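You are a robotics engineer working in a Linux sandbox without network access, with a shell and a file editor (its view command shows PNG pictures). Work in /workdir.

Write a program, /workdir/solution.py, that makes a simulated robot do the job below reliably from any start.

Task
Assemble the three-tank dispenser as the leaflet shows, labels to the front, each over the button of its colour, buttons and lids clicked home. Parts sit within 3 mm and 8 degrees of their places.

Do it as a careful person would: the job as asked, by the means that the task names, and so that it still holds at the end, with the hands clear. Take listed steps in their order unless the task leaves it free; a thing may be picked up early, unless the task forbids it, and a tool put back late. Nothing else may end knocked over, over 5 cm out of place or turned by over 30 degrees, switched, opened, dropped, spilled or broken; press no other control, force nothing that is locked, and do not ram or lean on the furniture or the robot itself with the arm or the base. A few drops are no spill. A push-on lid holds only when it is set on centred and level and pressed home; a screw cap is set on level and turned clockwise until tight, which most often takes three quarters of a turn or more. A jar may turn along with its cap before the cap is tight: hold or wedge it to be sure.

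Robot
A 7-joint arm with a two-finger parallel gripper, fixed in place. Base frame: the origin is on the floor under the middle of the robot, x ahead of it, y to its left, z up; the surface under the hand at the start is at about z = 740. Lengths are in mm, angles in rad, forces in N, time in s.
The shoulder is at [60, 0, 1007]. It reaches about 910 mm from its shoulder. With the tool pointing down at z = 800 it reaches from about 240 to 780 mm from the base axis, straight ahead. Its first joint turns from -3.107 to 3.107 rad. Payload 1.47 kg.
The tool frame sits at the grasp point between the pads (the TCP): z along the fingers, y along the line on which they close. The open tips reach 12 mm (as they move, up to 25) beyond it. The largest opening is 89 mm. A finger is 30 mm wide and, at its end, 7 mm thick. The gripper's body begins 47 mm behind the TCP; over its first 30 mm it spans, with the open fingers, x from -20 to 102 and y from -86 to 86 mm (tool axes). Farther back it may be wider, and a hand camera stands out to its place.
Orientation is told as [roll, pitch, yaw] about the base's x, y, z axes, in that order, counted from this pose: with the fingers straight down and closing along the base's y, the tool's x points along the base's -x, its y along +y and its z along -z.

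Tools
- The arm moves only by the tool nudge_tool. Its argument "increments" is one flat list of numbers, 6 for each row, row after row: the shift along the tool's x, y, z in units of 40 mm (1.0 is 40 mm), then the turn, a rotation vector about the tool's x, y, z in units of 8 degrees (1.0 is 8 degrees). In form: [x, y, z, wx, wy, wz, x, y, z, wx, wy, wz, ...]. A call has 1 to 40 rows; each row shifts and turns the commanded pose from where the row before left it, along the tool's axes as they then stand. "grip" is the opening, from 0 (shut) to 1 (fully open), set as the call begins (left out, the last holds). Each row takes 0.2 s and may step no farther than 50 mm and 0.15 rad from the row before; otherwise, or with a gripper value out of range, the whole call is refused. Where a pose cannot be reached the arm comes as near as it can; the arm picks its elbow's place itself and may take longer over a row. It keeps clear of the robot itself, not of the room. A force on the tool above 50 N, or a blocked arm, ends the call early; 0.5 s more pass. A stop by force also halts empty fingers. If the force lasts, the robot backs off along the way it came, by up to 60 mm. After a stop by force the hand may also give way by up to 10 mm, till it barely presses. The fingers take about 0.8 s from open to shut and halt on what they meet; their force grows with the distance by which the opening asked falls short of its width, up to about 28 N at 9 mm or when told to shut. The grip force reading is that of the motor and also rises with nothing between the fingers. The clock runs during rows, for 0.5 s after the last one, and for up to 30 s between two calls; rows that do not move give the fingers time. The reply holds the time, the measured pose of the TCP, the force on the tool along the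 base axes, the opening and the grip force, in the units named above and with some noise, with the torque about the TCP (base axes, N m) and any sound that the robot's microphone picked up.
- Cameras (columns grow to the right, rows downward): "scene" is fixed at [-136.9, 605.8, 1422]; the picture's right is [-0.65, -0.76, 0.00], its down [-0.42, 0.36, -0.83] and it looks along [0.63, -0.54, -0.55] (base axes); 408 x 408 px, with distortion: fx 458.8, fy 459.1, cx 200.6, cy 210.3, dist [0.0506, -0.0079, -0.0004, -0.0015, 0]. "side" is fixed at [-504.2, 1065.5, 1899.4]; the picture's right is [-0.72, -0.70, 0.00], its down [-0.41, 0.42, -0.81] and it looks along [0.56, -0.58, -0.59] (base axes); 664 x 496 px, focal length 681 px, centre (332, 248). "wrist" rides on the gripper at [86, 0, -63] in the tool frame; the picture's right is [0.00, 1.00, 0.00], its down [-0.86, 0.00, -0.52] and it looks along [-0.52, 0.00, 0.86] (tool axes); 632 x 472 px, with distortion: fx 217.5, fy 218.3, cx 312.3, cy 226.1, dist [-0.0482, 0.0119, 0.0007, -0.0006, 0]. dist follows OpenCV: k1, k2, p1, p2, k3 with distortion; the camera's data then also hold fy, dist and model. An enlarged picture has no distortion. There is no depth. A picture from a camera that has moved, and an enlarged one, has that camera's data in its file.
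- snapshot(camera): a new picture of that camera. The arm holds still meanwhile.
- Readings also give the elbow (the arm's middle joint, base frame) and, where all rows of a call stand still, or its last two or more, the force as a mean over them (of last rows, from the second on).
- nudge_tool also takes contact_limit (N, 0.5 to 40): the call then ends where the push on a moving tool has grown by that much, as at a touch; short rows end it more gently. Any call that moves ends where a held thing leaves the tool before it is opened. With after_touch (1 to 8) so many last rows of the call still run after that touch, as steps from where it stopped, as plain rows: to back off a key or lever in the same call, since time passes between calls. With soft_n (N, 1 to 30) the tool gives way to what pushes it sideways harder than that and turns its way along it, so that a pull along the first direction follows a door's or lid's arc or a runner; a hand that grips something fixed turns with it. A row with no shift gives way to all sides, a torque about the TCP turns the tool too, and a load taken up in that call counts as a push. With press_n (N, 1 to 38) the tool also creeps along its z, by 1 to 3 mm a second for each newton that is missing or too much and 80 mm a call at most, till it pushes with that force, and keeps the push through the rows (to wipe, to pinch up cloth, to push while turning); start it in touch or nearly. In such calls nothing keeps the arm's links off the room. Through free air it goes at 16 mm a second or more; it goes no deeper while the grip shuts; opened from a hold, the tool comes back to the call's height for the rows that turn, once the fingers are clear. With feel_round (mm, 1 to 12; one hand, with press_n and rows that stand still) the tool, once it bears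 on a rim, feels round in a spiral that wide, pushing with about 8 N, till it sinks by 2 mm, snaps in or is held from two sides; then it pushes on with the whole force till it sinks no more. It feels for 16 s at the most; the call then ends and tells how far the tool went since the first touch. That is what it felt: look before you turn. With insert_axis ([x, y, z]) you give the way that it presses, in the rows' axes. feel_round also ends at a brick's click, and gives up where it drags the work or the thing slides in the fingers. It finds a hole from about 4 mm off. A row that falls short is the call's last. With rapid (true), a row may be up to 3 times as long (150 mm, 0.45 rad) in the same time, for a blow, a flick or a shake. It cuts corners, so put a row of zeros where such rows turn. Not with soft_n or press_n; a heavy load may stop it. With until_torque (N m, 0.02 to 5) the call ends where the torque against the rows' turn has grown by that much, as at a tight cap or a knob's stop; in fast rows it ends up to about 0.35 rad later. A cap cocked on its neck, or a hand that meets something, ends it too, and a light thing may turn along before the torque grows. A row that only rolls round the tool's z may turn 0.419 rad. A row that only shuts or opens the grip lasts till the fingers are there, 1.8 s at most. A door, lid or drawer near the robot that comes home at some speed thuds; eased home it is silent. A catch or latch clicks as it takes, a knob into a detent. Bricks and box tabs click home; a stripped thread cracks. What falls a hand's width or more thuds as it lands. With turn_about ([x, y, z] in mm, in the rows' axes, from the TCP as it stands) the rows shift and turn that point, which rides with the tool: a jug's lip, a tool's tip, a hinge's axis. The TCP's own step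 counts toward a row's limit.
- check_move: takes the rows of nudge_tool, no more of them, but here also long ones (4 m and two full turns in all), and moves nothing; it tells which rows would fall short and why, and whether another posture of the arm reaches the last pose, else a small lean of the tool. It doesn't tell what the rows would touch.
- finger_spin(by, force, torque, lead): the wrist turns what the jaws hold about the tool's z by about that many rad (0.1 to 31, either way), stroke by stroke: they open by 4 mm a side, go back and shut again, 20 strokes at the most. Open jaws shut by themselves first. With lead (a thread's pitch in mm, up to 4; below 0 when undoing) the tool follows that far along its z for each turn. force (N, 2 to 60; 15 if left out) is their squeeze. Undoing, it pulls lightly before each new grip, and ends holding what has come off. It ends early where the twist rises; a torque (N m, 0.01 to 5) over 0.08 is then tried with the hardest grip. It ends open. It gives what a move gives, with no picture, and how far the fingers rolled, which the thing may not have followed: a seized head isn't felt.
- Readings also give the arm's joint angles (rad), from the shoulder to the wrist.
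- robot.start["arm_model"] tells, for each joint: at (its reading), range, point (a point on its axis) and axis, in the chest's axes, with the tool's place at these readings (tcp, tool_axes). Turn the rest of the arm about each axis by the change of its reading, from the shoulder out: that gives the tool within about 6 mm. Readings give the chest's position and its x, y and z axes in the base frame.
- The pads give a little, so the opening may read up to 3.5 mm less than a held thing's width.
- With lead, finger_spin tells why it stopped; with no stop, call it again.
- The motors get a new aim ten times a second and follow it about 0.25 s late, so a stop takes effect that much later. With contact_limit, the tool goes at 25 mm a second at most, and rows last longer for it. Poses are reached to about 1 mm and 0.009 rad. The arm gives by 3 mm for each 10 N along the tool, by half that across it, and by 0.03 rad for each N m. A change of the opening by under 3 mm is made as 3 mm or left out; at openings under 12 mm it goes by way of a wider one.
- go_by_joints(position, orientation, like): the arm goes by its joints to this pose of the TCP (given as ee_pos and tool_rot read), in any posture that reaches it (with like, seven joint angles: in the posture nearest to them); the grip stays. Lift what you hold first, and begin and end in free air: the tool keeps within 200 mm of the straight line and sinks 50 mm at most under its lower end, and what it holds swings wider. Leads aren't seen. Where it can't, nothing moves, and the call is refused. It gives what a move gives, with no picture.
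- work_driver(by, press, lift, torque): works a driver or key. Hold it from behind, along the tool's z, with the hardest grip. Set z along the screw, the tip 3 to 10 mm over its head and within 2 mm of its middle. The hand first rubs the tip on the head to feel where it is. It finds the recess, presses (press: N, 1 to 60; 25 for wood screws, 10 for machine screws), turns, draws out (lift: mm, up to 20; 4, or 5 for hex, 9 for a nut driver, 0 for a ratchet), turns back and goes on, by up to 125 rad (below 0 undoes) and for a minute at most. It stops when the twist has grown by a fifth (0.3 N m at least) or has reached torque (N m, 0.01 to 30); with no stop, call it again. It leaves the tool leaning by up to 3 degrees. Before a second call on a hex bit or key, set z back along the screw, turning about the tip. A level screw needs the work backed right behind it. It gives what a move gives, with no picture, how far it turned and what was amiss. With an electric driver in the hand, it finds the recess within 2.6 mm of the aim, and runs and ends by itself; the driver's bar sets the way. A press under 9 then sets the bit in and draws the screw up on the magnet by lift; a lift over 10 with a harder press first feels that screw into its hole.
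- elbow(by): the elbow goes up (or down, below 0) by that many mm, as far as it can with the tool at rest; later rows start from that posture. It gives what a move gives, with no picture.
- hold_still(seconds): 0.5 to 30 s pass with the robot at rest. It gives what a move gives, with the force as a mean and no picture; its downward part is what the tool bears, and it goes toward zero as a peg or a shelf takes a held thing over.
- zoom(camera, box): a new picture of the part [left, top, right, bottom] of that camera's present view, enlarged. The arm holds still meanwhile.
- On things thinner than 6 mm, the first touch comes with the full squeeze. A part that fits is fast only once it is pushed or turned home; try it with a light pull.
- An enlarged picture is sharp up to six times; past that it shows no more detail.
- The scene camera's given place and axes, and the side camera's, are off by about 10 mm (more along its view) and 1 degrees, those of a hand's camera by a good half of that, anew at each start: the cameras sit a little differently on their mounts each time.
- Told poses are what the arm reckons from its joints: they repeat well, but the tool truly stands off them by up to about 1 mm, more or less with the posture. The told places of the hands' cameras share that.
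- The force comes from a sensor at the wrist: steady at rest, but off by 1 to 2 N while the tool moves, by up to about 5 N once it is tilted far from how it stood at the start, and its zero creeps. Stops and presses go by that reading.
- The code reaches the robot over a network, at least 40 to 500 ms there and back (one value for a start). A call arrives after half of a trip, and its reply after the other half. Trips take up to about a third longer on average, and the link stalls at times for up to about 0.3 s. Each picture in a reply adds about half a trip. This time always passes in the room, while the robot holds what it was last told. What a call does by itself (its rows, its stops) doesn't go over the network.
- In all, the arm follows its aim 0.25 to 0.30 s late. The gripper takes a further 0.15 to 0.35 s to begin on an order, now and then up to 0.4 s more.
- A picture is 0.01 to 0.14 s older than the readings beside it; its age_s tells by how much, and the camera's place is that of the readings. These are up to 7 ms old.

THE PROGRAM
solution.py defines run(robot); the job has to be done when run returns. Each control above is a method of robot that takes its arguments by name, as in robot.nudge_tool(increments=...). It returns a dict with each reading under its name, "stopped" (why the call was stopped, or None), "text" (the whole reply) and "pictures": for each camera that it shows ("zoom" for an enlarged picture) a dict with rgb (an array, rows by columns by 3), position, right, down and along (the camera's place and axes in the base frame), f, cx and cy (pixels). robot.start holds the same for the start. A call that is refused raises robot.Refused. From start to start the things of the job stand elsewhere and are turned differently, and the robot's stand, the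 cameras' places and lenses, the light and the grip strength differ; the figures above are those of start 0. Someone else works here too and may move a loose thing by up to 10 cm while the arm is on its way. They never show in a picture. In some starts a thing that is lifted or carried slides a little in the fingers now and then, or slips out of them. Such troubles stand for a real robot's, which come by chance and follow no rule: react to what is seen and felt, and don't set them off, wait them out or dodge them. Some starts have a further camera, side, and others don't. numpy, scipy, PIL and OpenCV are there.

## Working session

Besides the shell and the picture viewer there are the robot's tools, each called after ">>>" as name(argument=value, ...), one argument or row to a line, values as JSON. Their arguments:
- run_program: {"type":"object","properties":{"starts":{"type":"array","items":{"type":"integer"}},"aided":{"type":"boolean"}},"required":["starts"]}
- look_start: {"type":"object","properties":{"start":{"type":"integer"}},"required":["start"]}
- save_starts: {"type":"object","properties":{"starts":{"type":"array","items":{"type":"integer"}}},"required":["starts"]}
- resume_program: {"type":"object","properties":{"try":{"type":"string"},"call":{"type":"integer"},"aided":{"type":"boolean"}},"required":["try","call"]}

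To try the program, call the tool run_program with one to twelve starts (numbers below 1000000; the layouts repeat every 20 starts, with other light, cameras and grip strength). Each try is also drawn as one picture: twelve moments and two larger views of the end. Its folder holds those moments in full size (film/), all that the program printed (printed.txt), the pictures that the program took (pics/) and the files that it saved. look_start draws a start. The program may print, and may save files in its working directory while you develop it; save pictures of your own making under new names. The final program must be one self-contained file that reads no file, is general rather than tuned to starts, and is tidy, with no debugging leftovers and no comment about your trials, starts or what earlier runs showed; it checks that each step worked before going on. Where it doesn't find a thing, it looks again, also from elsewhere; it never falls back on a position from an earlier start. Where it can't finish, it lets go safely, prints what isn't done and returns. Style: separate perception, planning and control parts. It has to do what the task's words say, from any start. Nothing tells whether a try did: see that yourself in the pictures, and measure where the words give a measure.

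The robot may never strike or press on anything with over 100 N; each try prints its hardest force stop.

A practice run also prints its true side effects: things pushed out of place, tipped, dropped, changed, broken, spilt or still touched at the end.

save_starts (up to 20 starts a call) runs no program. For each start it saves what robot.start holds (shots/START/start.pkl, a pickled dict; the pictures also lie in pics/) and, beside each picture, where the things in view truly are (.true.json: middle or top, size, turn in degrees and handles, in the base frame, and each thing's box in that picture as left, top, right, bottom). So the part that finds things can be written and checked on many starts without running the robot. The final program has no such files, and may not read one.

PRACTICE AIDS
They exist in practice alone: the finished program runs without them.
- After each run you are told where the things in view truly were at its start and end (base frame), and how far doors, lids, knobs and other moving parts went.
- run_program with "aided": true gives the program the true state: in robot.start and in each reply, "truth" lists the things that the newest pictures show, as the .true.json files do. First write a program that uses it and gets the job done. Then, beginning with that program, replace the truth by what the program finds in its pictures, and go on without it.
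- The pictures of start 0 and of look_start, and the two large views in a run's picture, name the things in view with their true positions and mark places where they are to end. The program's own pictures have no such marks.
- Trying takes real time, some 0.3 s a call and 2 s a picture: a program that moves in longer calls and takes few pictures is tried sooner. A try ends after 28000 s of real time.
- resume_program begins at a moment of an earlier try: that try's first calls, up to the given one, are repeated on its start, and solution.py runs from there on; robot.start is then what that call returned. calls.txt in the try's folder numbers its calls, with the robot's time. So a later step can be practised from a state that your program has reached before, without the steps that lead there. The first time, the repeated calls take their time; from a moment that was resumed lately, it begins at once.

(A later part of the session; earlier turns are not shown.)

```bash
cd /workdir; d=$(ls -d runs/* | tail -1); sed 's/, / /g' $d/log.txt | cut -c1-420
```

```text
   cam [ 359.18  156.22 1102.93] [ 1.1 -2.7 -0.6]
3.8 [549.6 -53.6 950.0] [0.0 0.0 0.002] [0.1 0.1 -0.1] [1.803 -0.333 -1.794 1.969 -0.361 1.122 -2.985] [ 134.  -92. 1280.] None []
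5.2 [550.1 -134.7 899.7] [0.003 0.0 0.002] [-0.2 0.1 -0.2] [1.712 -0.646 -1.78 1.953 -0.7 1.143 -2.927] [ 137. -176. 1235.] None []
6.9 [550.8 23.6 899.0] [-0.003 0.004 -0.009] [0.0 -0.1 -0.3] [1.962 -0.579 -1.749 2.026 -0.653 1.103 -2.62] [ 172. -136. 1247.] None []
8.1 [549.6 25.7 950.8] [-0.002 -0.003 0.006] [0.0 0.1 -0.4] [1.883 -0.543 -1.621 1.96 -0.586 1.211 -2.665] [ 157. -130. 1257.] None []
10.4 [476.5 -128.2 920.6] [0.009 0.002 0.574] [-0.3 0.1 -0.1] [1.782 -1.881 -0.941 2.101 -1.534 2.264 -3.06] [ 162. -273.  947.] None ['out of reach approached as far as the arm canrow 6 (row 6: joint 7 at its end (1 is at the shoulder); short by 33.0 mm and 0.122 rad)']
11.6 [477.0 -127.3 920.6] [0.007 0.005 0.576] [-0.2 0.1 -0.1] [1.785 -1.878 -0.942 2.1 -1.532 2.265 -3.058] [ 163. -273.  948.] None ['out of reach approached as far as the arm canrow 1 (row 1: joint 7 at its end (1 is at the shoulder); short by 13.0 mm and 0.122 rad)']
12.8 [476.9 -127.3 920.5] [0.007 0.005 0.576] [-0.1 0.2 0.0] [1.785 -1.878 -0.942 2.1 -1.532 2.265 -3.058] [ 163. -273.  948.] None ['out of reach approached as far as the arm canrow 1 (row 1: joint 7 at its end (1 is at the shoulder); short by 7.0 mm and 0.122 rad)']
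15.1 [499.8 -56.4 949.2] [0.004 -0.007 0.351] [-0.4 0.1 -0.2] [1.885 -1.669 -1.009 2.04 -1.389 2.107 -2.686] [ 193. -266. 1006.] None []
16.5 [549.4 -55.0 950.2] [-0.001 0.007 -0.002] [0.0 0.6 -0.1] [2.002 -1.599 -1.058 1.852 -1.442 2.077 -2.402] [ 224. -248. 1025.] None []
17.9 [550.5 24.9 899.5] [-0.006 -0.002 0.002] [0.0 0.2 0.3] [2.1 -1.66 -1.155 1.948 -1.504 1.993 -2.243] [ 250. -229. 1002.] None []
20.4 [549.6 -134.2 900.0] [0.0 -0.003 0.002] [-0.2 0.1 0.1] [1.838 -1.693 -1.127 1.885 -1.555 2.026 -2.587] [ 183. -271.  994.] None []
{'stopped': None 'text': 'every row is in reach' 'every row is in reach': '' 'truth': [{'name': 'drip tray' 'centre': [389.0 252.0 752.0] 'size': [200.0 120.0 24.0] 'yaw': -90.0 'tilt': 0 'foot_top_z': [740.0 764.0]} {'name': 'valve' 'centre': [565.0 -281.0 770.0] 'size': [36.0 36.0 60.0] 'yaw': -42.0 'tilt': 0 'foot_top_z': [740.0 800.0]} {'name': 'seal ring' 'centre': [609.0 182.0 744.0] 'size': [32.0 32.0 8.0] 'ya
{'stopped': None 'text': 'would fall short: row 2 (row 2: joint 7 at its end (1 is at the shoulder); short by 0.0 mm and 0.925 rad; another posture of the arm reaches the last pose)' 'would fall short': 'row 2 (row 2: joint 7 at its end (1 is at the shoulder); short by 0.0 mm and 0.925 rad; another posture of the arm reaches the last pose)' 'truth': [{'name': 'drip tray' 'centre': [389.0 252.0 752.0] 'size': [200.0 1
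{'stopped': None 'text': 'would fall short: row 1 (row 1: joint 7 at its end (1 is at the shoulder); short by 197.0 mm and 0.0 rad; no clear posture reaches the last pose from here)' 'would fall short': 'row 1 (row 1: joint 7 at its end (1 is at the shoulder); short by 197.0 mm and 0.0 rad; no clear posture reaches the last pose from here)' 'truth': [{'name': 'drip tray' 'centre': [389.0 252.0 752.0] 'size': [200.0 1
   cam [ 549.35 -134.4   900.04] [ 0.4 -4.   2.1]
22.7 [549.6 -134.3 900.0] [0.0 -0.003 0.002] [0.0 0.2 -0.3] [1.838 -1.693 -1.127 1.885 -1.555 2.026 -2.587] [ 183. -271.  994.] None []
   cam [ 549.35 -134.4   900.04] [ 0.4 -4.   2. ]
24.2 [549.6 -134.3 900.0] [0.0 -0.003 0.002] [-0.2 0.2 -0.2] [1.838 -1.693 -1.127 1.885 -1.555 2.026 -2.587] [ 183. -271.  994.] None []
   cam [ 549.35 -134.4   900.04] [ 0.4 -4.   2.1]
25.7 [549.6 -134.3 900.0] [0.0 -0.003 0.002] [-0.1 0.2 -0.2] [1.838 -1.693 -1.127 1.885 -1.555 2.026 -2.587] [ 183. -271.  994.] None []
   cam [ 549.35 -134.4   900.04] [ 0.4 -4.   2. ]
27.1 [549.6 -134.3 900.0] [0.0 -0.003 0.002] [0.0 0.2 -0.1] [1.838 -1.693 -1.127 1.885 -1.555 2.026 -2.587] [ 183. -271.  994.] None []
   cam [ 549.35 -134.4   900.04] [ 0.4 -4.   2.1]
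28.6 [549.6 -134.3 900.0] [0.0 -0.003 0.002] [-0.1 0.3 0.0] [1.838 -1.693 -1.127 1.885 -1.555 2.026 -2.587] [ 183. -271.  994.] None []
   cam [ 549.35 -134.4   900.04] [ 0.4 -4.   2. ]
30.1 [549.6 -134.3 900.0] [0.0 -0.004 -0.007] [-0.3 -0.1 0.0] [1.838 -1.693 -1.127 1.885 -1.555 2.026 -2.578] [ 183. -271.  994.] None []
   cam [ 549.65 -134.27  900.05] [ 0.1 -4.  -6.6]
31.6 [549.0 -133.6 899.9] [0.0 -0.004 -0.007] [-0.3 0.0 0.0] [1.836 -1.693 -1.127 1.888 -1.553 2.026 -2.576] [ 183. -271.  994.] None []
   cam [ 548.64 -133.87  900.13] [ 0.6 -3.9 -7.1]
34.0 [399.0 -0.5 900.5] [0.002 -0.004 0.173] [-0.4 0.4 -0.6] [1.653 -1.677 -1.1 2.464 -1.26 1.941 -2.304] [ 131. -289. 1000.] None []
36.0 [380.0 20.2 790.8] [0.002 0.007 0.173] [-0.1 0.1 -0.2] [1.527 -1.642 -1.456 2.637 -1.497 1.691 -2.29] [ 100. -295.  992.] None []
   cam [379.88  20.39 790.53] [  2.3   6.5 172.8]
40.3 [380.1 19.6 765.0] [0.002 0.007 0.173] [-0.2 0.2 0.2] [1.515 -1.639 -1.546 2.644 -1.576 1.644 -2.297] [  96. -295.  988.] stopped in row 15: the force on the tool changed by as much as was asked; the commanded pose now lies on the row's line as far along as the tool got ["stopped in row 15the force on the tool changed by as much as was asked; the commanded pose now lies on the row's line as far along as the tool
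t: 40.3
ee_pos: [380.1 19.6 765.0]
tool_rot: [0.002 0.007 0.173]
force: [-0.2 0.2 0.2]
moment: [-0.03 0.0 0.0]
finger_gap: 35.2
grip_force: 0.1
joint angles: [1.515 -1.639 -1.546 2.644 -1.576 1.644 -2.297]
elbow: [96.0 -295.2 988.1]
joints allow a turn about the tool's z of: [5.236 -0.698]
chest position: [0.1 -0.0 1007.0]
chest axes: [[1.0 0.0 0.0] [0.0 1.0 0.0] [0.0 0.0 1.0]]
stopped in row 15: the force on the tool changed by as much as was asked; the commanded pose now lies on the row's line as far along as the tool got
   cam [379.99  19.62 764.83] [  1.5   6.6 172.5]
41.9 [380.2 19.6 765.0] [0.002 0.007 0.173] [-0.1 0.2 0.1] [1.515 -1.639 -1.546 2.644 -1.576 1.644 -2.297] [  96. -295.  988.] None []
   cam [379.99  19.65 764.84] [  1.7   6.5 172.7]
43.8 [380.2 19.6 765.0] [0.002 0.007 0.173] [-0.2 0.1 0.0] [1.515 -1.639 -1.546 2.644 -1.576 1.644 -2.297] [  96. -295.  988.] None []
   cam [379.99  19.65 764.84] [  1.8   6.6 172.6]
45.7 [380.1 19.7 766.0] [0.002 0.007 0.173] [0.1 0.1 0.0] [1.515 -1.637 -1.543 2.644 -1.573 1.646 -2.297] [  96. -295.  989.] None []
   cam [380.07  19.48 765.72] [  2.1   6.7 172.8]
47.6 [380.1 19.7 766.0] [0.002 0.007 0.173] [-0.1 0.0 -0.2] [1.515 -1.637 -1.543 2.644 -1.573 1.646 -2.297] [  96. -295.  989.] None []
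   cam [380.07  19.59 765.72] [  2.2   6.7 172.9]
49.4 [380.2 19.3 767.1] [0.002 0.007 0.173] [0.1 0.1 -0.5] [1.515 -1.637 -1.539 2.644 -1.569 1.646 -2.297] [  96. -295.  989.] None []
   cam [380.11  19.45 766.88] [  1.9   6.1 172.5]
51.3 [380.2 19.5 765.9] [0.002 0.007 0.173] [0.0 0.0 -0.2] [1.515 -1.637 -1.543 2.644 -1.573 1.644 -2.297] [  96. -295.  989.] None []
   cam [379.69  19.6  765.85] [  2.4   6.4 172.8]
53.2 [380.3 19.5 764.6] [0.002 0.007 0.173] [-0.2 0.2 -0.3] [1.515 -1.637 -1.546 2.644 -1.574 1.642 -2.297] [  96. -295.  989.] None []
   cam [379.9   19.56 764.65] [  1.9   6.4 172.6]
55.1 [380.3 19.5 764.5] [0.002 0.006 0.173] [-0.6 0.3 2.3] [1.513 -1.637 -1.546 2.646 -1.576 1.642 -2.297] [  96. -295.  989.] None []
   cam [379.9   19.64 764.58] [  1.5   4.9 172.5]
56.9 [380.3 19.5 764.5] [0.002 0.004 0.173] [-1.4 -0.2 4.8] [1.513 -1.635 -1.548 2.646 -1.578 1.641 -2.297] [  95. -295.  989.] None []
   cam [379.87  19.67 764.78] [  1.7   3.7 172.6]
58.8 [380.2 19.5 764.5] [0.002 0.004 0.173] [-2.2 -0.4 7.3] [1.511 -1.635 -1.548 2.648 -1.578 1.639 -2.297] [  95. -295.  989.] None []
   cam [379.85  19.68 764.69] [  1.6   2.4 172.6]
60.3 [379.1 20.0 797.4] [0.003 0.006 0.173] [-0.2 0.3 -0.3] [1.525 -1.625 -1.435 2.637 -1.471 1.684 -2.29] [  99. -295.  998.] None []
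```

```bash
cd /workdir; ls; ls src tools runs view | head -100; cat src/00_head.py src/10_geometry.py src/20_shapes.py
```

```text
pics
runs
shots
solution.py
src
start0
tools
view
runs:
002_start1
003_start0
004_start0
005_start0
006_start0
007_start0
008_start11
008_start6
008_start7
009_start10
010_start0

src:
00_head.py
10_geometry.py
20_shapes.py
30_vision.py

tools:
dev.py
g1.py
g2.py
h1.py
kin0.py
lib0.py
m1.py
mont.py
mount0.npy
mount1.npy
pm.py
t1.py
tt.py

view:
a.png
b.png
m_s0.png
m_s12.png
m_w0.png
m_w18.png
m_w9.png
"""Assembles the three-tank dispenser: tray, buttons, valves, seal rings, tanks and lids.

Parts of this file: geometry and shapes, perception, planning, control, and the job itself.
Lengths are in mm, angles in rad, forces in N. Poses are 4 x 4 matrices in the base frame.
"""
import functools
import itertools
from dataclasses import dataclass, field

import cv2
import numpy as np
from scipy import ndimage
from scipy.spatial import ConvexHull
from scipy.spatial.transform import Rotation


# ======================================================================================
# Geometry
# ======================================================================================

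UP = np.array([0.0, 0.0, 1.0])
FINGERS_DOWN = np.diag([-1.0, 1.0, -1.0, 1.0])
deg = np.radians


def shift(x=0.0, y=0.0, z=0.0):
    pose = np.eye(4)
    pose[:3, 3] = x, y, z
    return pose


def turn(x=0.0, y=0.0, z=0.0):
    pose = np.eye(4)
    pose[:3, :3] = Rotation.from_rotvec([x, y, z]).as_matrix()
    return pose


def twist(six):
    return shift(*six[:3]) @ turn(*six[3:])


def untwist(pose):
    return np.r_[pose[:3, 3], Rotation.from_matrix(pose[:3, :3]).as_rotvec()]


def inverse(pose):
    back = np.eye(4)
    back[:3, :3] = pose[:3, :3].T
    back[:3, 3] = -pose[:3, :3].T @ pose[:3, 3]
    return back


def apply(pose, points):
    return np.asarray(points, float) @ pose[:3, :3].T + pose[:3, 3]


def adjoint(pose):
    """Carries a small twist from the pose's own axes into its parent's."""
    rot = pose[:3, :3]
    return np.block([[rot, np.cross(pose[:3, 3], rot.T).T], [np.zeros((3, 3)), rot]])


def heading(pose, axis=0):
    return float(np.arctan2(pose[1, axis], pose[0, axis]))


def lean(pose):
    return float(np.arccos(np.clip(pose[2, 2], -1, 1)))


def wrap(angle, period=2 * np.pi):
    return (angle + period / 2) % period - period / 2


def apart(a, b):
    return float(np.linalg.norm(a[:3, 3] - b[:3, 3]))


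def between(a, b, part):
    """The pose that lies this part of the way from a to b."""
    pose = a @ turn(*untwist(inverse(a) @ b)[3:] * part)
    pose[:3, 3] = a[:3, 3] + part * (b[:3, 3] - a[:3, 3])
    return pose


def hand_pose(point, yaw, tilt=0.0):
    """Fingers down, the camera behind them as seen along yaw; tilt swings the tips toward it."""
    return shift(*point) @ turn(z=yaw) @ turn(y=tilt) @ FINGERS_DOWN


class Piece:
    """A convex piece of a shape: the hull of some points, grown by a radius.

    A flat piece is only an outline on a face; a solid one also hides what lies behind it.
    """

    def __init__(self, points, radius=0.0, drawn=True):
        self.points, self.radius, self.drawn = np.asarray(points, float), radius, drawn
        self.solid = np.linalg.matrix_rank(self.points - self.points[0], 1e-6) == 3
        if self.solid:
            planes = ConvexHull(self.points).equations
            self.planes = planes[np.unique(planes.round(4), axis=0, return_index=True)[1]]
            self.planes[:, 3] -= radius

    def depth(self, points):
        """About the distance of points from the piece; negative inside."""
        return (points @ self.planes[:, :3].T + self.planes[:, 3]).max(-1)

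    def hides(self, eye, points, skin=0.35):
        """Tells which points the piece, less a thin skin, hides from the eye."""
        start = self.planes[:, :3] @ eye + self.planes[:, 3] + skin
        slope = (points - eye) @ self.planes[:, :3].T
        slope[np.abs(slope) < 1e-9] = 1e-9
        cut = -start / slope
        enter = np.where(slope < 0, cut, 0.0).max(1).clip(0)
        return enter < np.where(slope > 0, cut, 1.0).min(1).clip(None, 1)


def box(xs, ys, zs, radius=0.0, **more):
    spans = [sorted({min(s) + radius, max(s) - radius}) for s in (xs, ys, zs)]
    return Piece(list(itertools.product(*spans)), radius, **more)


def lathe(profile, at=(0, 0, 0), axis=2, sides=32, **more):
    """A round piece from (radius, height) pairs, about the z axis or the x axis."""
    angle = np.arange(sides) * 2 * np.pi / sides
    points = np.array([(r * np.cos(a), r * np.sin(a), h) for r, h in profile for a in angle])
    return Piece(np.roll(points, 1 if axis == 0 else 0, 1) + at, **more)


def slab(half_x, half_y, corner, heights, **more):
    """An upright prism whose ground plan is a rectangle with rounded corners."""
    angle = (np.arange(4)[:, None] + np.linspace(0, 1, 5)).ravel() * np.pi / 2
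    signs = np.repeat([(1, 1), (-1, 1), (-1, -1), (1, -1)], 5, 0)
    plan = signs * (half_x - corner, half_y - corner) + corner * np.c_[np.cos(angle), np.sin(angle)]
    return Piece([(x, y, z) for z in heights for x, y in plan], **more)


# ======================================================================================
# Shapes of the hand, the housing and the parts
# ======================================================================================

FULL_GAP = 88.8


def finger_reach(gap):
    """How far the finger tips stand beyond the TCP at this opening."""
    return float(np.sqrt(55.0 ** 2 - (gap / 2 - 9) ** 2) - 30.0)


def mirrored(rows):
    return [(x * a, y * b, z) for x, y, z in rows for a in (-1, 1) for b in (-1, 1)]


HAND_BODY = [
    Piece(mirrored([(19, 42, -47), (22, 51, -58), (36, 26, -148), (16, 48, -140), (30, 30, -95)])),
    lathe([(40, -148), (42, -290)], sides=12),
    box((-9, 9), (-55, 55), (-174, -156)),
    box((-57, -30), (-17, 17), (-126, -84)),
    Piece([(x, y, z) for x, z in ((77, -84), (100, -68), (112, -86), (88, -103)) for y in (-24, 24)]),
    Piece([(x, y, z) for x, z in ((34, -133), (34, -119), (80, -88), (86, -99)) for y in (-8, 8)])]


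@functools.lru_cache(maxsize=None)
def _fingers(gap):
    tip, half = finger_reach(gap), gap / 2
    swing = np.arccos((half - 9) / 55.0) - deg(31.5)
    knuckle = (35 + 55 * np.cos(swing), -93 + 55 * np.sin(swing))
    pad = [(15, 0, 0), (15, 5, 0), (8, 7, 0), (8, 14, 14), (15, 0, 38), (15, 7, 38), (8, 18, 42)]
    link = [(15, half + 2, tip - 38), (9, half + 19, tip - 42), (15, 14, -55), (7, *knuckle),
            (7, knuckle[0] - 3, knuckle[1] - 9), (7, 48, -98)]
    pieces = []
    for side in (-1, 1):
        pieces += [Piece([(a * x, side * (half + y), tip - z) for x, y, z in pad for a in (-1, 1)]),
                   Piece([(a * x, side * y, z) for x, y, z in link for a in (-1, 1)])]
    return pieces


def hand_shape(gap):
    """The fingers, the gripper, its camera and the wrist, in the tool's axes."""
    return _fingers(round(min(max(gap, 0), FULL_GAP))) + HAND_BODY


# The housing's axes: on the table under the middle hole, x to the back, y to the left.
BAY_Y = (80.0, 0.0, -80.0)
PLATE_TOP, SHELF_TOP, WALL_TOP = 4.0, 98.0, 148.0
COLLAR_FRONT, COLLAR_Z, WALL_FRONT = -36.0, 84.0, 26.5


def _housing():
    pieces = [box((-84.6, 45.4), (-140, 140), (0, PLATE_TOP)),
              box((-21.8, WALL_FRONT), (-122, 122), (70, SHELF_TOP)),
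              box((-21.8, WALL_FRONT), (-122, 122), (SHELF_TOP, SHELF_TOP)),
              box((WALL_FRONT, 36), (-122, 122), (PLATE_TOP, WALL_TOP), 1.0)]
    for side in (-1, 1):
        pieces += [box((-21.8, WALL_FRONT), (side * 112.3, side * 122), (PLATE_TOP, 70)),
                   box((-49.2, WALL_FRONT), (side * 101.3, side * 112), (PLATE_TOP, 12), 0.8)]
    for y in BAY_Y:
        pieces += [lathe([(12.3, SHELF_TOP)], (0, y, 0)),
                   lathe([(12.5, COLLAR_FRONT), (12.5, -21.8)], (0, y, COLLAR_Z), 0),
                   lathe([(12.5, COLLAR_FRONT)], (0, y, COLLAR_Z), 0),
                   lathe([(8.7, COLLAR_FRONT)], (0, y, COLLAR_Z), 0)]
    return pieces


HOUSING = _housing()

# A part's axes: under its middle as it stands in the dispenser, x to the back.
SHAPES = {
    "tray": [slab(45, 100, 8, (0, 15.6)), box((-75, -45), (-7, 7), (0.7, 24), 1.5)],
    "button": [box((-10, 10), (-13, 13), (0, 26), 3.9),
               lathe([(7, 10), (7, 20.5), (5.5, 22)], (0, 0, 13), 0)],
    "valve": [lathe([(10.5, 0), (12, 1.8), (12, 30)]), lathe([(18, 30), (18, 41.2), (17.2, 42)]),
              lathe([(6, 42), (6, 58.7), (4.7, 60)])],
    "ring": [lathe([(16, 0), (16, 8)]), lathe([(16, 8)]), lathe([(6.4, 7)])],
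    "tank": [slab(25, 25, 4.5, (0, 90)), slab(25, 25, 4.5, (90,)),
             box((-25.1, -25.1), (-20, 20), (28.4, 61.6))],
    "lid": [box((-22.5, 22.5), (-22.5, 22.5), (0, 8)), box((-25.5, 25.5), (-25.5, 25.5), (8, 12), 1.4),
            lathe([(8.5, 12), (8.5, 24), (7.5, 25)])]}
```

```bash
cd /workdir; cat src/30_vision.py; cat tools/kin0.py; cat tools/dev.py; cat tools/tt.py
```

```text
# ======================================================================================
# Perception: pictures, and fitting shapes to their edges
# ======================================================================================

CAMERA_IN_TOOL = np.array([[0.0, -0.85586, -0.51721, 86.2],
                           [1.0, 0.0, 0.0, 0.0],
                           [0.0, -0.51721, 0.85586, -63.9],
                           [0.0, 0.0, 0.0, 1.0]])
POSE_NOISE = np.array([0.3, 0.3, 0.3, 0.0008, 0.0008, 0.0008])


class View:
    """An undistorted picture with its camera. mount is the camera's offset from its told place."""

    def __init__(self, picture, mount=None, gap=None):
        self.f, self.centre = picture["f"], np.array([picture["cx"], picture["cy"]]) - 0.5
        self.told = np.eye(4)
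        axes = np.stack([picture[k] for k in ("right", "down", "along")], 1)
        self.told[:3, :3] = Rotation.from_matrix(axes).as_matrix()
        self.told[:3, 3] = picture["position"]
        self.mount = np.eye(4) if mount is None else mount
        self.gap = gap
        self.rgb = np.ascontiguousarray(picture["rgb"][..., :3])
        self.size = np.array(self.rgb.shape[1::-1])
        self.valid = np.ones(self.rgb.shape[:2], np.uint8)
        if np.any(picture.get("dist", 0)):
            ideal = np.array([[self.f, 0, self.centre[0]], [0, self.f, self.centre[1]], [0, 0, 1]])
            lens = ideal.copy()
            lens[1, 1] = picture.get("fy", self.f)
            maps = cv2.initUndistortRectifyMap(lens, np.array(picture["dist"], float), None, ideal,
                                               tuple(map(int, self.size)), cv2.CV_32FC1)
            self.rgb = cv2.remap(self.rgb, *maps, cv2.INTER_CUBIC)
            self.valid = cv2.remap(self.valid, *maps, cv2.INTER_NEAREST)
        if gap is not None:
            self.valid &= 1 - self.silhouette(hand_shape(gap), self.tool, grow=4.0)
        self._tones = None

    @property
    def camera(self):
        return self.told @ self.mount

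    @property
    def tool(self):
        return self.told @ inverse(CAMERA_IN_TOOL)

    @property
    def tones(self):
        """Log brightness and two log colour ratios: shade changes only the first."""
        if self._tones is None:
            log = np.log(cv2.GaussianBlur(self.rgb.astype(np.float32), (0, 0), 0.9) + 12)
            ratios = np.dstack([log[..., 0] - log[..., 2],
                                log[..., 1] - (log[..., 0] + log[..., 2]) / 2])
            self._tones = np.dstack([log.mean(2), cv2.GaussianBlur(ratios, (0, 0), 0.7)])
        return self._tones

    def pixels(self, local):
        return self.f * local[..., :2] / np.maximum(local[..., 2:], 1.0) + self.centre

    def project(self, points):
        return self.pixels(apply(inverse(self.camera), points))

    def ground(self, pixels, height):
        """Where the rays through these pixels meet a level plane."""
        rays = np.c_[(np.asarray(pixels) - self.centre) / self.f, np.ones(len(pixels))]
        rays = rays @ self.camera[:3, :3].T
        eye = self.camera[:3, 3]
        return eye + rays * (height - eye[2]) / np.minimum(rays[:, 2:], -0.05)

    def sees(self, pixels):
        return sample(self.valid, pixels, cv2.INTER_NEAREST, cv2.BORDER_CONSTANT) > 0

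    def silhouette(self, shape, pose, grow=0.0):
        mask = np.zeros(self.rgb.shape[:2], np.uint8)
        to_camera = inverse(self.camera) @ pose
        for piece in shape:
            local = apply(to_camera, piece.points)
            if piece.solid and local[:, 2].max() > 5:
                local[:, 2] = local[:, 2].clip(5)
                rim = (piece.radius + grow) / local[:, None, 2:] * self.f * OCTAGON
                points = (self.pixels(local)[:, None] + rim).reshape(-1, 2).clip(-2e4, 2e4)
                hull = cv2.convexHull((points * 8).round().astype(np.int32))
                cv2.fillConvexPoly(mask, hull, 1, shift=3)
        return mask


OCTAGON = np.array([(np.cos(a), np.sin(a)) for a in np.arange(8) * np.pi / 4])


def sample(image, pixels, how=cv2.INTER_LINEAR, border=cv2.BORDER_REPLICATE):
    """Image values at an array of pixel places."""
    flat = np.asarray(pixels, np.float32).reshape(-1, 2)
    padded = np.zeros((len(flat) // 512 + 1, 512, 2), np.float32)
    padded.reshape(-1, 2)[:len(flat)] = flat.clip(-3e4, 3e4)
    values = cv2.remap(image, padded, None, how, borderMode=border)
    return values.reshape(-1, *image.shape[2:])[:len(flat)].reshape(
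        *np.shape(pixels)[:-1], *image.shape[2:])


def outline(view, shape, pose, blockers=(), spacing=6.0):
    """Visible points on the outlines of a shape's pieces, in the camera's axes, with normals."""
    to_camera = inverse(view.camera) @ pose
    points, normals, owners = [], [], []
    for index, piece in enumerate(shape):
        local = apply(to_camera, piece.points)
        if not piece.drawn or local[:, 2].min() < 15:
            continue
        flat = view.pixels(local)
        ring = cv2.convexHull(flat.astype(np.float32), returnPoints=False).ravel()
        ring = np.r_[ring, ring[0]]
        sides = np.diff(flat[ring], axis=0)
        ends = np.r_[0, np.cumsum(np.linalg.norm(sides, axis=1))]
        along = np.arange(spacing / 2, ends[-1], spacing)
        side = np.searchsorted(ends, along) - 1
        first, second = local[ring[side]], local[ring[side + 1]]
        part = ((along - ends[side]) / (ends[side + 1] - ends[side]))[:, None]
        part = part * first[:, 2:] / (part * first[:, 2:] + (1 - part) * second[:, 2:])
        out = np.cross(second, first)
        out /= np.linalg.norm(out, axis=1, keepdims=True)
        points.append(first + part * (second - first) + piece.radius * out)
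        normals.append(out[:, :2] / np.linalg.norm(out[:, :2], axis=1, keepdims=True))
        owners.append(np.full(len(side), index))
    if not points:
        return np.zeros((0, 3)), np.zeros((0, 2)), np.zeros(0, int)
    points, normals, owners = map(np.concatenate, (points, normals, owners))
    keep = view.sees(view.pixels(points))
    points, normals, owners = points[keep], normals[keep], owners[keep]
    keep = np.ones(len(points), bool)
    for number, (other, place) in enumerate([(shape, pose), *blockers]):
        to_other = inverse(place) @ view.camera
        local = apply(to_other, points)
        for index, piece in enumerate(other):
            if piece.solid:
                own = (owners == index) & (number == 0)
                keep &= own | ~piece.hides(to_other[:3, 3], local)
    return points[keep], normals[keep], owners[keep]


def edge_profiles(view, pixels, normals, reach):
    """Edge strength (0 to 1) at each whole-pixel step along the normals."""
    steps = np.arange(-reach - 1, reach + 2)[None, :, None, None]
    across = np.array([-2.0, 0.0, 2.0])[None, None, :, None]
    tangents = normals[:, ::-1] * (1, -1)
    places = pixels[:, None, None] + steps * normals[:, None, None] + across * tangents[:, None, None]
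    tones = sample(view.tones, places).mean(2)
    slope = np.linalg.norm((tones[:, 2:] - tones[:, :-2]) * (1.0, 1.5, 1.5), axis=2)
    return slope / (slope + 0.08)


def match_edges(view, points, normals, width):
    """For each outline point, the offset (px) of the likeliest edge near it, and its strength."""
    reach = int(2.5 * width) + 2
    strength = edge_profiles(view, view.pixels(points), normals, reach)
    middle = strength[:, 1:-1]
    peaks = (middle >= strength[:, :-2]) & (middle > strength[:, 2:])
    offsets = np.arange(1 - reach, reach)
    clear = (middle - 0.22).clip(0) * peaks
    best = np.argmax(clear * np.exp(-0.5 * (offsets / width) ** 2), 1)
    rows = np.arange(len(points))
    low, top, high = (strength[rows, best + k] for k in range(3))
    fine = (0.5 * (low - high) / np.minimum(low - 2 * top + high, -1e-6)).clip(-0.5, 0.5)
    return offsets[best] + fine, (clear[rows, best] / 0.4).clip(0, 1)


def pixel_slopes(view, points, normals):
    """How far outline points move along their normals for a twist in the camera's axes."""
    depth = points[:, 2:]
    slope = np.c_[normals, -(normals * points[:, :2]).sum(1, keepdims=True) / depth] * view.f / depth
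    return np.c_[slope, np.cross(points, slope)]


def view_equations(view, shape, pose, blockers, width, noise):
    """Normal equations for the shape's twist in one camera's axes, and how well it fits there."""
    points, normals, _ = outline(view, shape, pose, blockers)
    if len(points) < 8:
        return np.zeros((6, 6)), np.zeros(6), 0, 0.0
    width_px = max(width * view.f / np.median(points[:, 2]), 0.8)
    offset, strength = match_edges(view, points, normals, width_px)
    weight = strength * (1 - (offset / (2.5 * width_px + 0.5)) ** 2).clip(0) ** 2
    slopes = pixel_slopes(view, points, normals)
    scaled = slopes.T * weight / (1.0 + width_px) ** 2
    matrix, vector = scaled @ slopes, scaled @ offset
    damp = np.linalg.inv(np.eye(6) + matrix * noise ** 2)
    return damp @ matrix, damp @ vector, len(points), weight.sum()


@dataclass
class Fit:
    pose: np.ndarray
    match: float
    points: int
    spread: np.ndarray


def fit_shape(views, shape, guess, freedom, widths, blockers=(), axes=None, calibrate=False,
              noise=POSE_NOISE):
    """Moves a shape from its guessed pose until its outlines lie on the pictures' edges.

    freedom: how far it may be off along and about each of the axes (its own by default).
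    widths: how far (mm) edges are looked for, round by round.
    calibrate: also correct the mount that the views share, in place.
    """
    axes = guess if axes is None else axes
    offset = inverse(axes) @ guess
    frame, mount = axes.copy(), views[0].mount
    prior = 1 / np.r_[freedom, MOUNT_FREEDOM if calibrate else np.full(6, 1e-7)].clip(1e-7) ** 2
    for width in widths:
        matrix = np.diag(prior)
        vector = -prior * np.r_[untwist(inverse(axes) @ frame), untwist(mount) * calibrate]
        count = agree = 0
        for view in views:
            m, v, n, good = view_equations(view, shape, frame @ offset, blockers, width, noise)
            chain = np.hstack([adjoint(inverse(view.camera) @ frame), -np.eye(6)])
            matrix += chain.T @ m @ chain
            vector += chain.T @ v
            count, agree = count + n, agree + good
        step = np.linalg.solve(matrix, vector)
        frame = frame @ twist(step[:6])
        if calibrate:
            mount[:] = mount @ twist(step[6:])
    spread = np.sqrt(np.diag(np.linalg.inv(matrix))[:6])
    return Fit(frame @ offset, agree / max(count, 1), count, spread)


MOUNT_FREEDOM = np.array([6.0, 6.0, 6.0, 0.015, 0.015, 0.015])


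class Kin:
    def __init__(s,start):
        m=start['arm_model']; s.at=np.array(m['at']); s.rng=np.array(m['range'])
        C=np.array(start['chest axes']).T; c=np.array(start['chest position'])
        s.pt=np.array(m['point'])@C.T+c; s.ax=np.array(m['axis'])@C.T; s.ax/=np.linalg.norm(s.ax,axis=1)[:,None]
        s.tcp=C@np.array(m['tcp'])+c; s.R=Rot.from_matrix(C@np.array(m['tool_axes']).T).as_matrix()
    def fk(s,q):
        R=np.eye(3);t=np.zeros(3);P=[];A=[]
        Rs=Rot.from_rotvec(s.ax*(np.array(q)-s.at)[:,None]).as_matrix()
        for i in range(7):
            P.append(R@s.pt[i]+t);A.append(R@s.ax[i])
            t=t+R@(s.pt[i]-Rs[i]@s.pt[i]);R=R@Rs[i]
        return R@s.tcp+t,R@s.R,np.array(P),np.array(A)
    def ik(s,p,R,q0,pref=None,it=80):
        q=np.array(q0,float);lo,hi=s.rng[:,0]+0.2,s.rng[:,1]-0.2
        pref=q.copy() if pref is None else np.array(pref)
        for k in range(it):
            pp,RR,P,A=s.fk(q)
            e=np.r_[(p-pp)/300,Rot.from_matrix(R@RR.T).as_rotvec()]
            J=np.vstack([np.cross(A,pp-P).T/300,A.T])
            Ji=J.T@np.linalg.inv(J@J.T+1e-4*np.eye(6))
            dq=Ji@e+((np.eye(7)-Ji@J)@(pref-q)*0.3 if k<it-20 else 0)
            q=np.clip(q+dq*min(1,0.4/np.abs(dq).max()),lo,hi)
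        return q,np.linalg.norm(e)
    def best(s,p,R,cur):
        az=np.arctan2(p[1],p[0]-60);out=[]
        for sw in (0,0.5,-0.5,1,-1):
            for j7 in (-2.4,0,2.4):
                q,e=s.ik(np.array(p,float),R,[az+sw,0,-sw,1.3,0,1.3,j7])
                if e<1e-3:
                    out.append((abs(q[2])+abs(q[4])+0.15*np.abs(q-cur).sum()+3*(q[5]<0),q))
        return min(out,key=lambda t:t[0])[1] if out else None
def goto(a,K,p,R):
    q=K.best(np.array(p,float),R,np.array(a.last['joint angles']))
    print('goto',np.round(p),np.degrees(R2rpy(R)).round(),None if q is None else q.round(3))
    if q is None: return None
    try:
        o=a.r.go_by_joints(position=[float(x) for x in p],orientation=[float(x) for x in R2rpy(R)],like=[float(x) for x in q])
    except a.r.Refused as e:
        print('refused',e);return None
    return a.upd(o)
def tool(yaw,tilt):
    return Rz(np.radians(yaw))@Rot.from_euler('y',np.radians(tilt)).as_matrix()@R0
def look(a,K,P,dist,yaw,tilt,off=0):
    R=tool(yaw,tilt); an=np.radians(31.1-off); d=R@np.array([-np.sin(an),0,np.cos(an)])
    return goto(a,K,np.array(P)-dist*d-R@np.array([86,0,-63.]),R)
import glob,pickle,sys,os
_src=''.join(open(f).read() for f in sorted(glob.glob('/workdir/src/[0-9]*.py')))
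exec(compile(_src,'/tmp/_all.py','exec')); open('/tmp/_all.py','w').write(_src)
from PIL import Image
np.set_printoptions(precision=2,suppress=True,linewidth=160)
def load(f,mount=None,gap=None):
    return View(list(pickle.load(open(f,'rb'))['pictures'].values())[0],mount,gap)
def bright(rgb):
    m=rgb.astype(float); return (255*(m/np.percentile(m,99.5)).clip(0,1)**0.8).astype('uint8')
def draw(view,items,blockers=(),im=None,col=(255,0,0)):
    im=bright(view.rgb) if im is None else im
    for shape,pose in items:
        p,n,o=outline(view,shape,pose,blockers,spacing=5)
        for u in view.pixels(p): cv2.circle(im,(int(round(u[0]*8)),int(round(u[1]*8))),7,col,-1,shift=3)
    return im
def montage(ims,out,cols,scale=1):
    ims=[cv2.resize(m,None,fx=scale,fy=scale,interpolation=cv2.INTER_AREA) if scale!=1 else m for m in ims]
    h=max(m.shape[0] for m in ims);w=max(m.shape[1] for m in ims)
    W=np.zeros((h*((len(ims)+cols-1)//cols),w*cols,3),'uint8')
    for i,m in enumerate(ims): W[h*(i//cols):h*(i//cols)+m.shape[0],w*(i%cols):w*(i%cols)+m.shape[1]]=m if m.ndim==3 else m[...,None]
    Image.fromarray(W).save(out)
def fit_geometry(groups,par,free,widths,calibrate=False,dof=(5,5,1e-3,1e-5,1e-5,0.2)):
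    """groups: list of [views,pose,blockers]; fits shape parameters, poses and (maybe) mount, with per-view slack."""
    par=dict(par); nv=sum(len(g[0]) for g in groups); nf=len(free); ng=len(groups)
    for width in widths:
        N=nf+6*ng+6+6*nv; H=np.zeros((N,N)); b=np.zeros(N); iv=0; tot=cnt=0
        for gi,g in enumerate(groups):
            build=g[2]; shape=build(par); ds={}
            for ki,k in enumerate(free):
                if k.split('_')[0]!=build.__name__: continue
                s2=build({**par,k:par[k]+0.01}); ds[ki]=[((b.points-a.points)/0.01,(b.radius-a.radius)/0.01) for a,b in zip(shape,s2)]
            for v in g[0]:
                P,n,o=outline(v,shape,g[1],[(h[2](par),h[1]) for h in groups if h is not g and h[2].__name__=='H' and g[2].__name__!='H'],spacing=4)
                if len(P)<8: iv+=1; continue
                wp=max(width*v.f/np.median(P[:,2]),0.8); off,st=match_edges(v,P,n,wp)
                w=st*(1-(off/(2.5*wp+.5))**2).clip(0)**2; tot+=w.sum(); cnt+=len(w)
                S=pixel_slopes(v,P,n); J=np.zeros((len(P),N)); tc=inverse(v.camera)@g[1]; Po=apply(inverse(tc),P); So=S[:,:3]@tc[:3,:3]
                for pi,piece in enumerate(shape):
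                    m=o==pi
                    if not m.any(): continue
                    q=Po[m]-piece.radius*So[m]/np.linalg.norm(So[m],axis=1)[:,None]
                    sup=So[m]@piece.points.T/np.linalg.norm(So[m],axis=1)[:,None]; idx=np.argsort(-sup,1)[:,:2]
                    A,B=piece.points[idx[:,0]],piece.points[idx[:,1]]; t=(((q-A)*(B-A)).sum(1)/(((B-A)**2).sum(1)+1e-9)).clip(0,1)[:,None]
                    for k in ds:
                        dV,dr=ds[k][pi]; J[m,k]=(So[m]*((1-t)*dV[idx[:,0]]+t*dV[idx[:,1]])).sum(1)+dr*np.linalg.norm(So[m],axis=1)
                J[:,nf+6*gi:][:,:6]=S@adjoint(tc); J[:,nf+6*ng:][:,:6]=-S; J[:,nf+6*ng+6+6*iv:][:,:6]=-S; iv+=1
                w=w/(1+wp)**2; H+=J.T*w@J; b+=J.T*w@off
        pr=1/np.r_[np.full(nf,2.),np.tile(dof,ng),MOUNT_FREEDOM if calibrate else np.full(6,1e-7),np.tile(POSE_NOISE,nv)]**2
        C=np.linalg.inv(H+np.diag(pr)); x=C@b
        for k,name in enumerate(free): par[name]+=x[k]
        for gi,g in enumerate(groups): g[1]=g[1]@twist(x[nf+6*gi:][:6])
        if calibrate: m=groups[0][0][0].mount; m[:]=m@twist(x[nf+6*ng:][:6])
    print('match',round(tot/cnt,2),' '.join(f'{k}={par[k]:.2f}({np.sqrt(C[i,i]):.2f})' for i,k in enumerate(free)))
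    print(' view slack rms',x[nf+6*ng+6:].reshape(-1,6).std(0)*[1,1,1,1e3,1e3,1e3])
    for g in groups: print(' pose',g[2].__name__,g[1][:3,3],np.degrees(untwist(g[1])[3:]))
    return par
import json,glob,collections,numpy as np
def truth(s):
    T={}
    for f in glob.glob(f'shots/{s}/pics/*.true.json'):
        for t in json.load(open(f))['things']:
            T[(t['name'],tuple(t['centre']))]=t
    return list(T.values())
if __name__=='__main__':
  sz=collections.defaultdict(set)
  for s in range(20):
    T=truth(s)
    for t in T: sz[t['name']].add((tuple(t['size']),t['tilt'],tuple(t['foot_top_z'])))
    g=collections.defaultdict(list)
    for t in sorted(T,key=lambda t:t['name']): g[t['name'].split()[-1]].append(f"{t['centre'][0]:.0f},{t['centre'][1]:.0f}/{t['yaw']:.0f}")
    print(s,len(T),'z',T[0]['foot_top_z'][0],' | '.join(k+' '+' '.join(v) for k,v in g.items()))
  for k,v in sz.items(): print(k,v)
```

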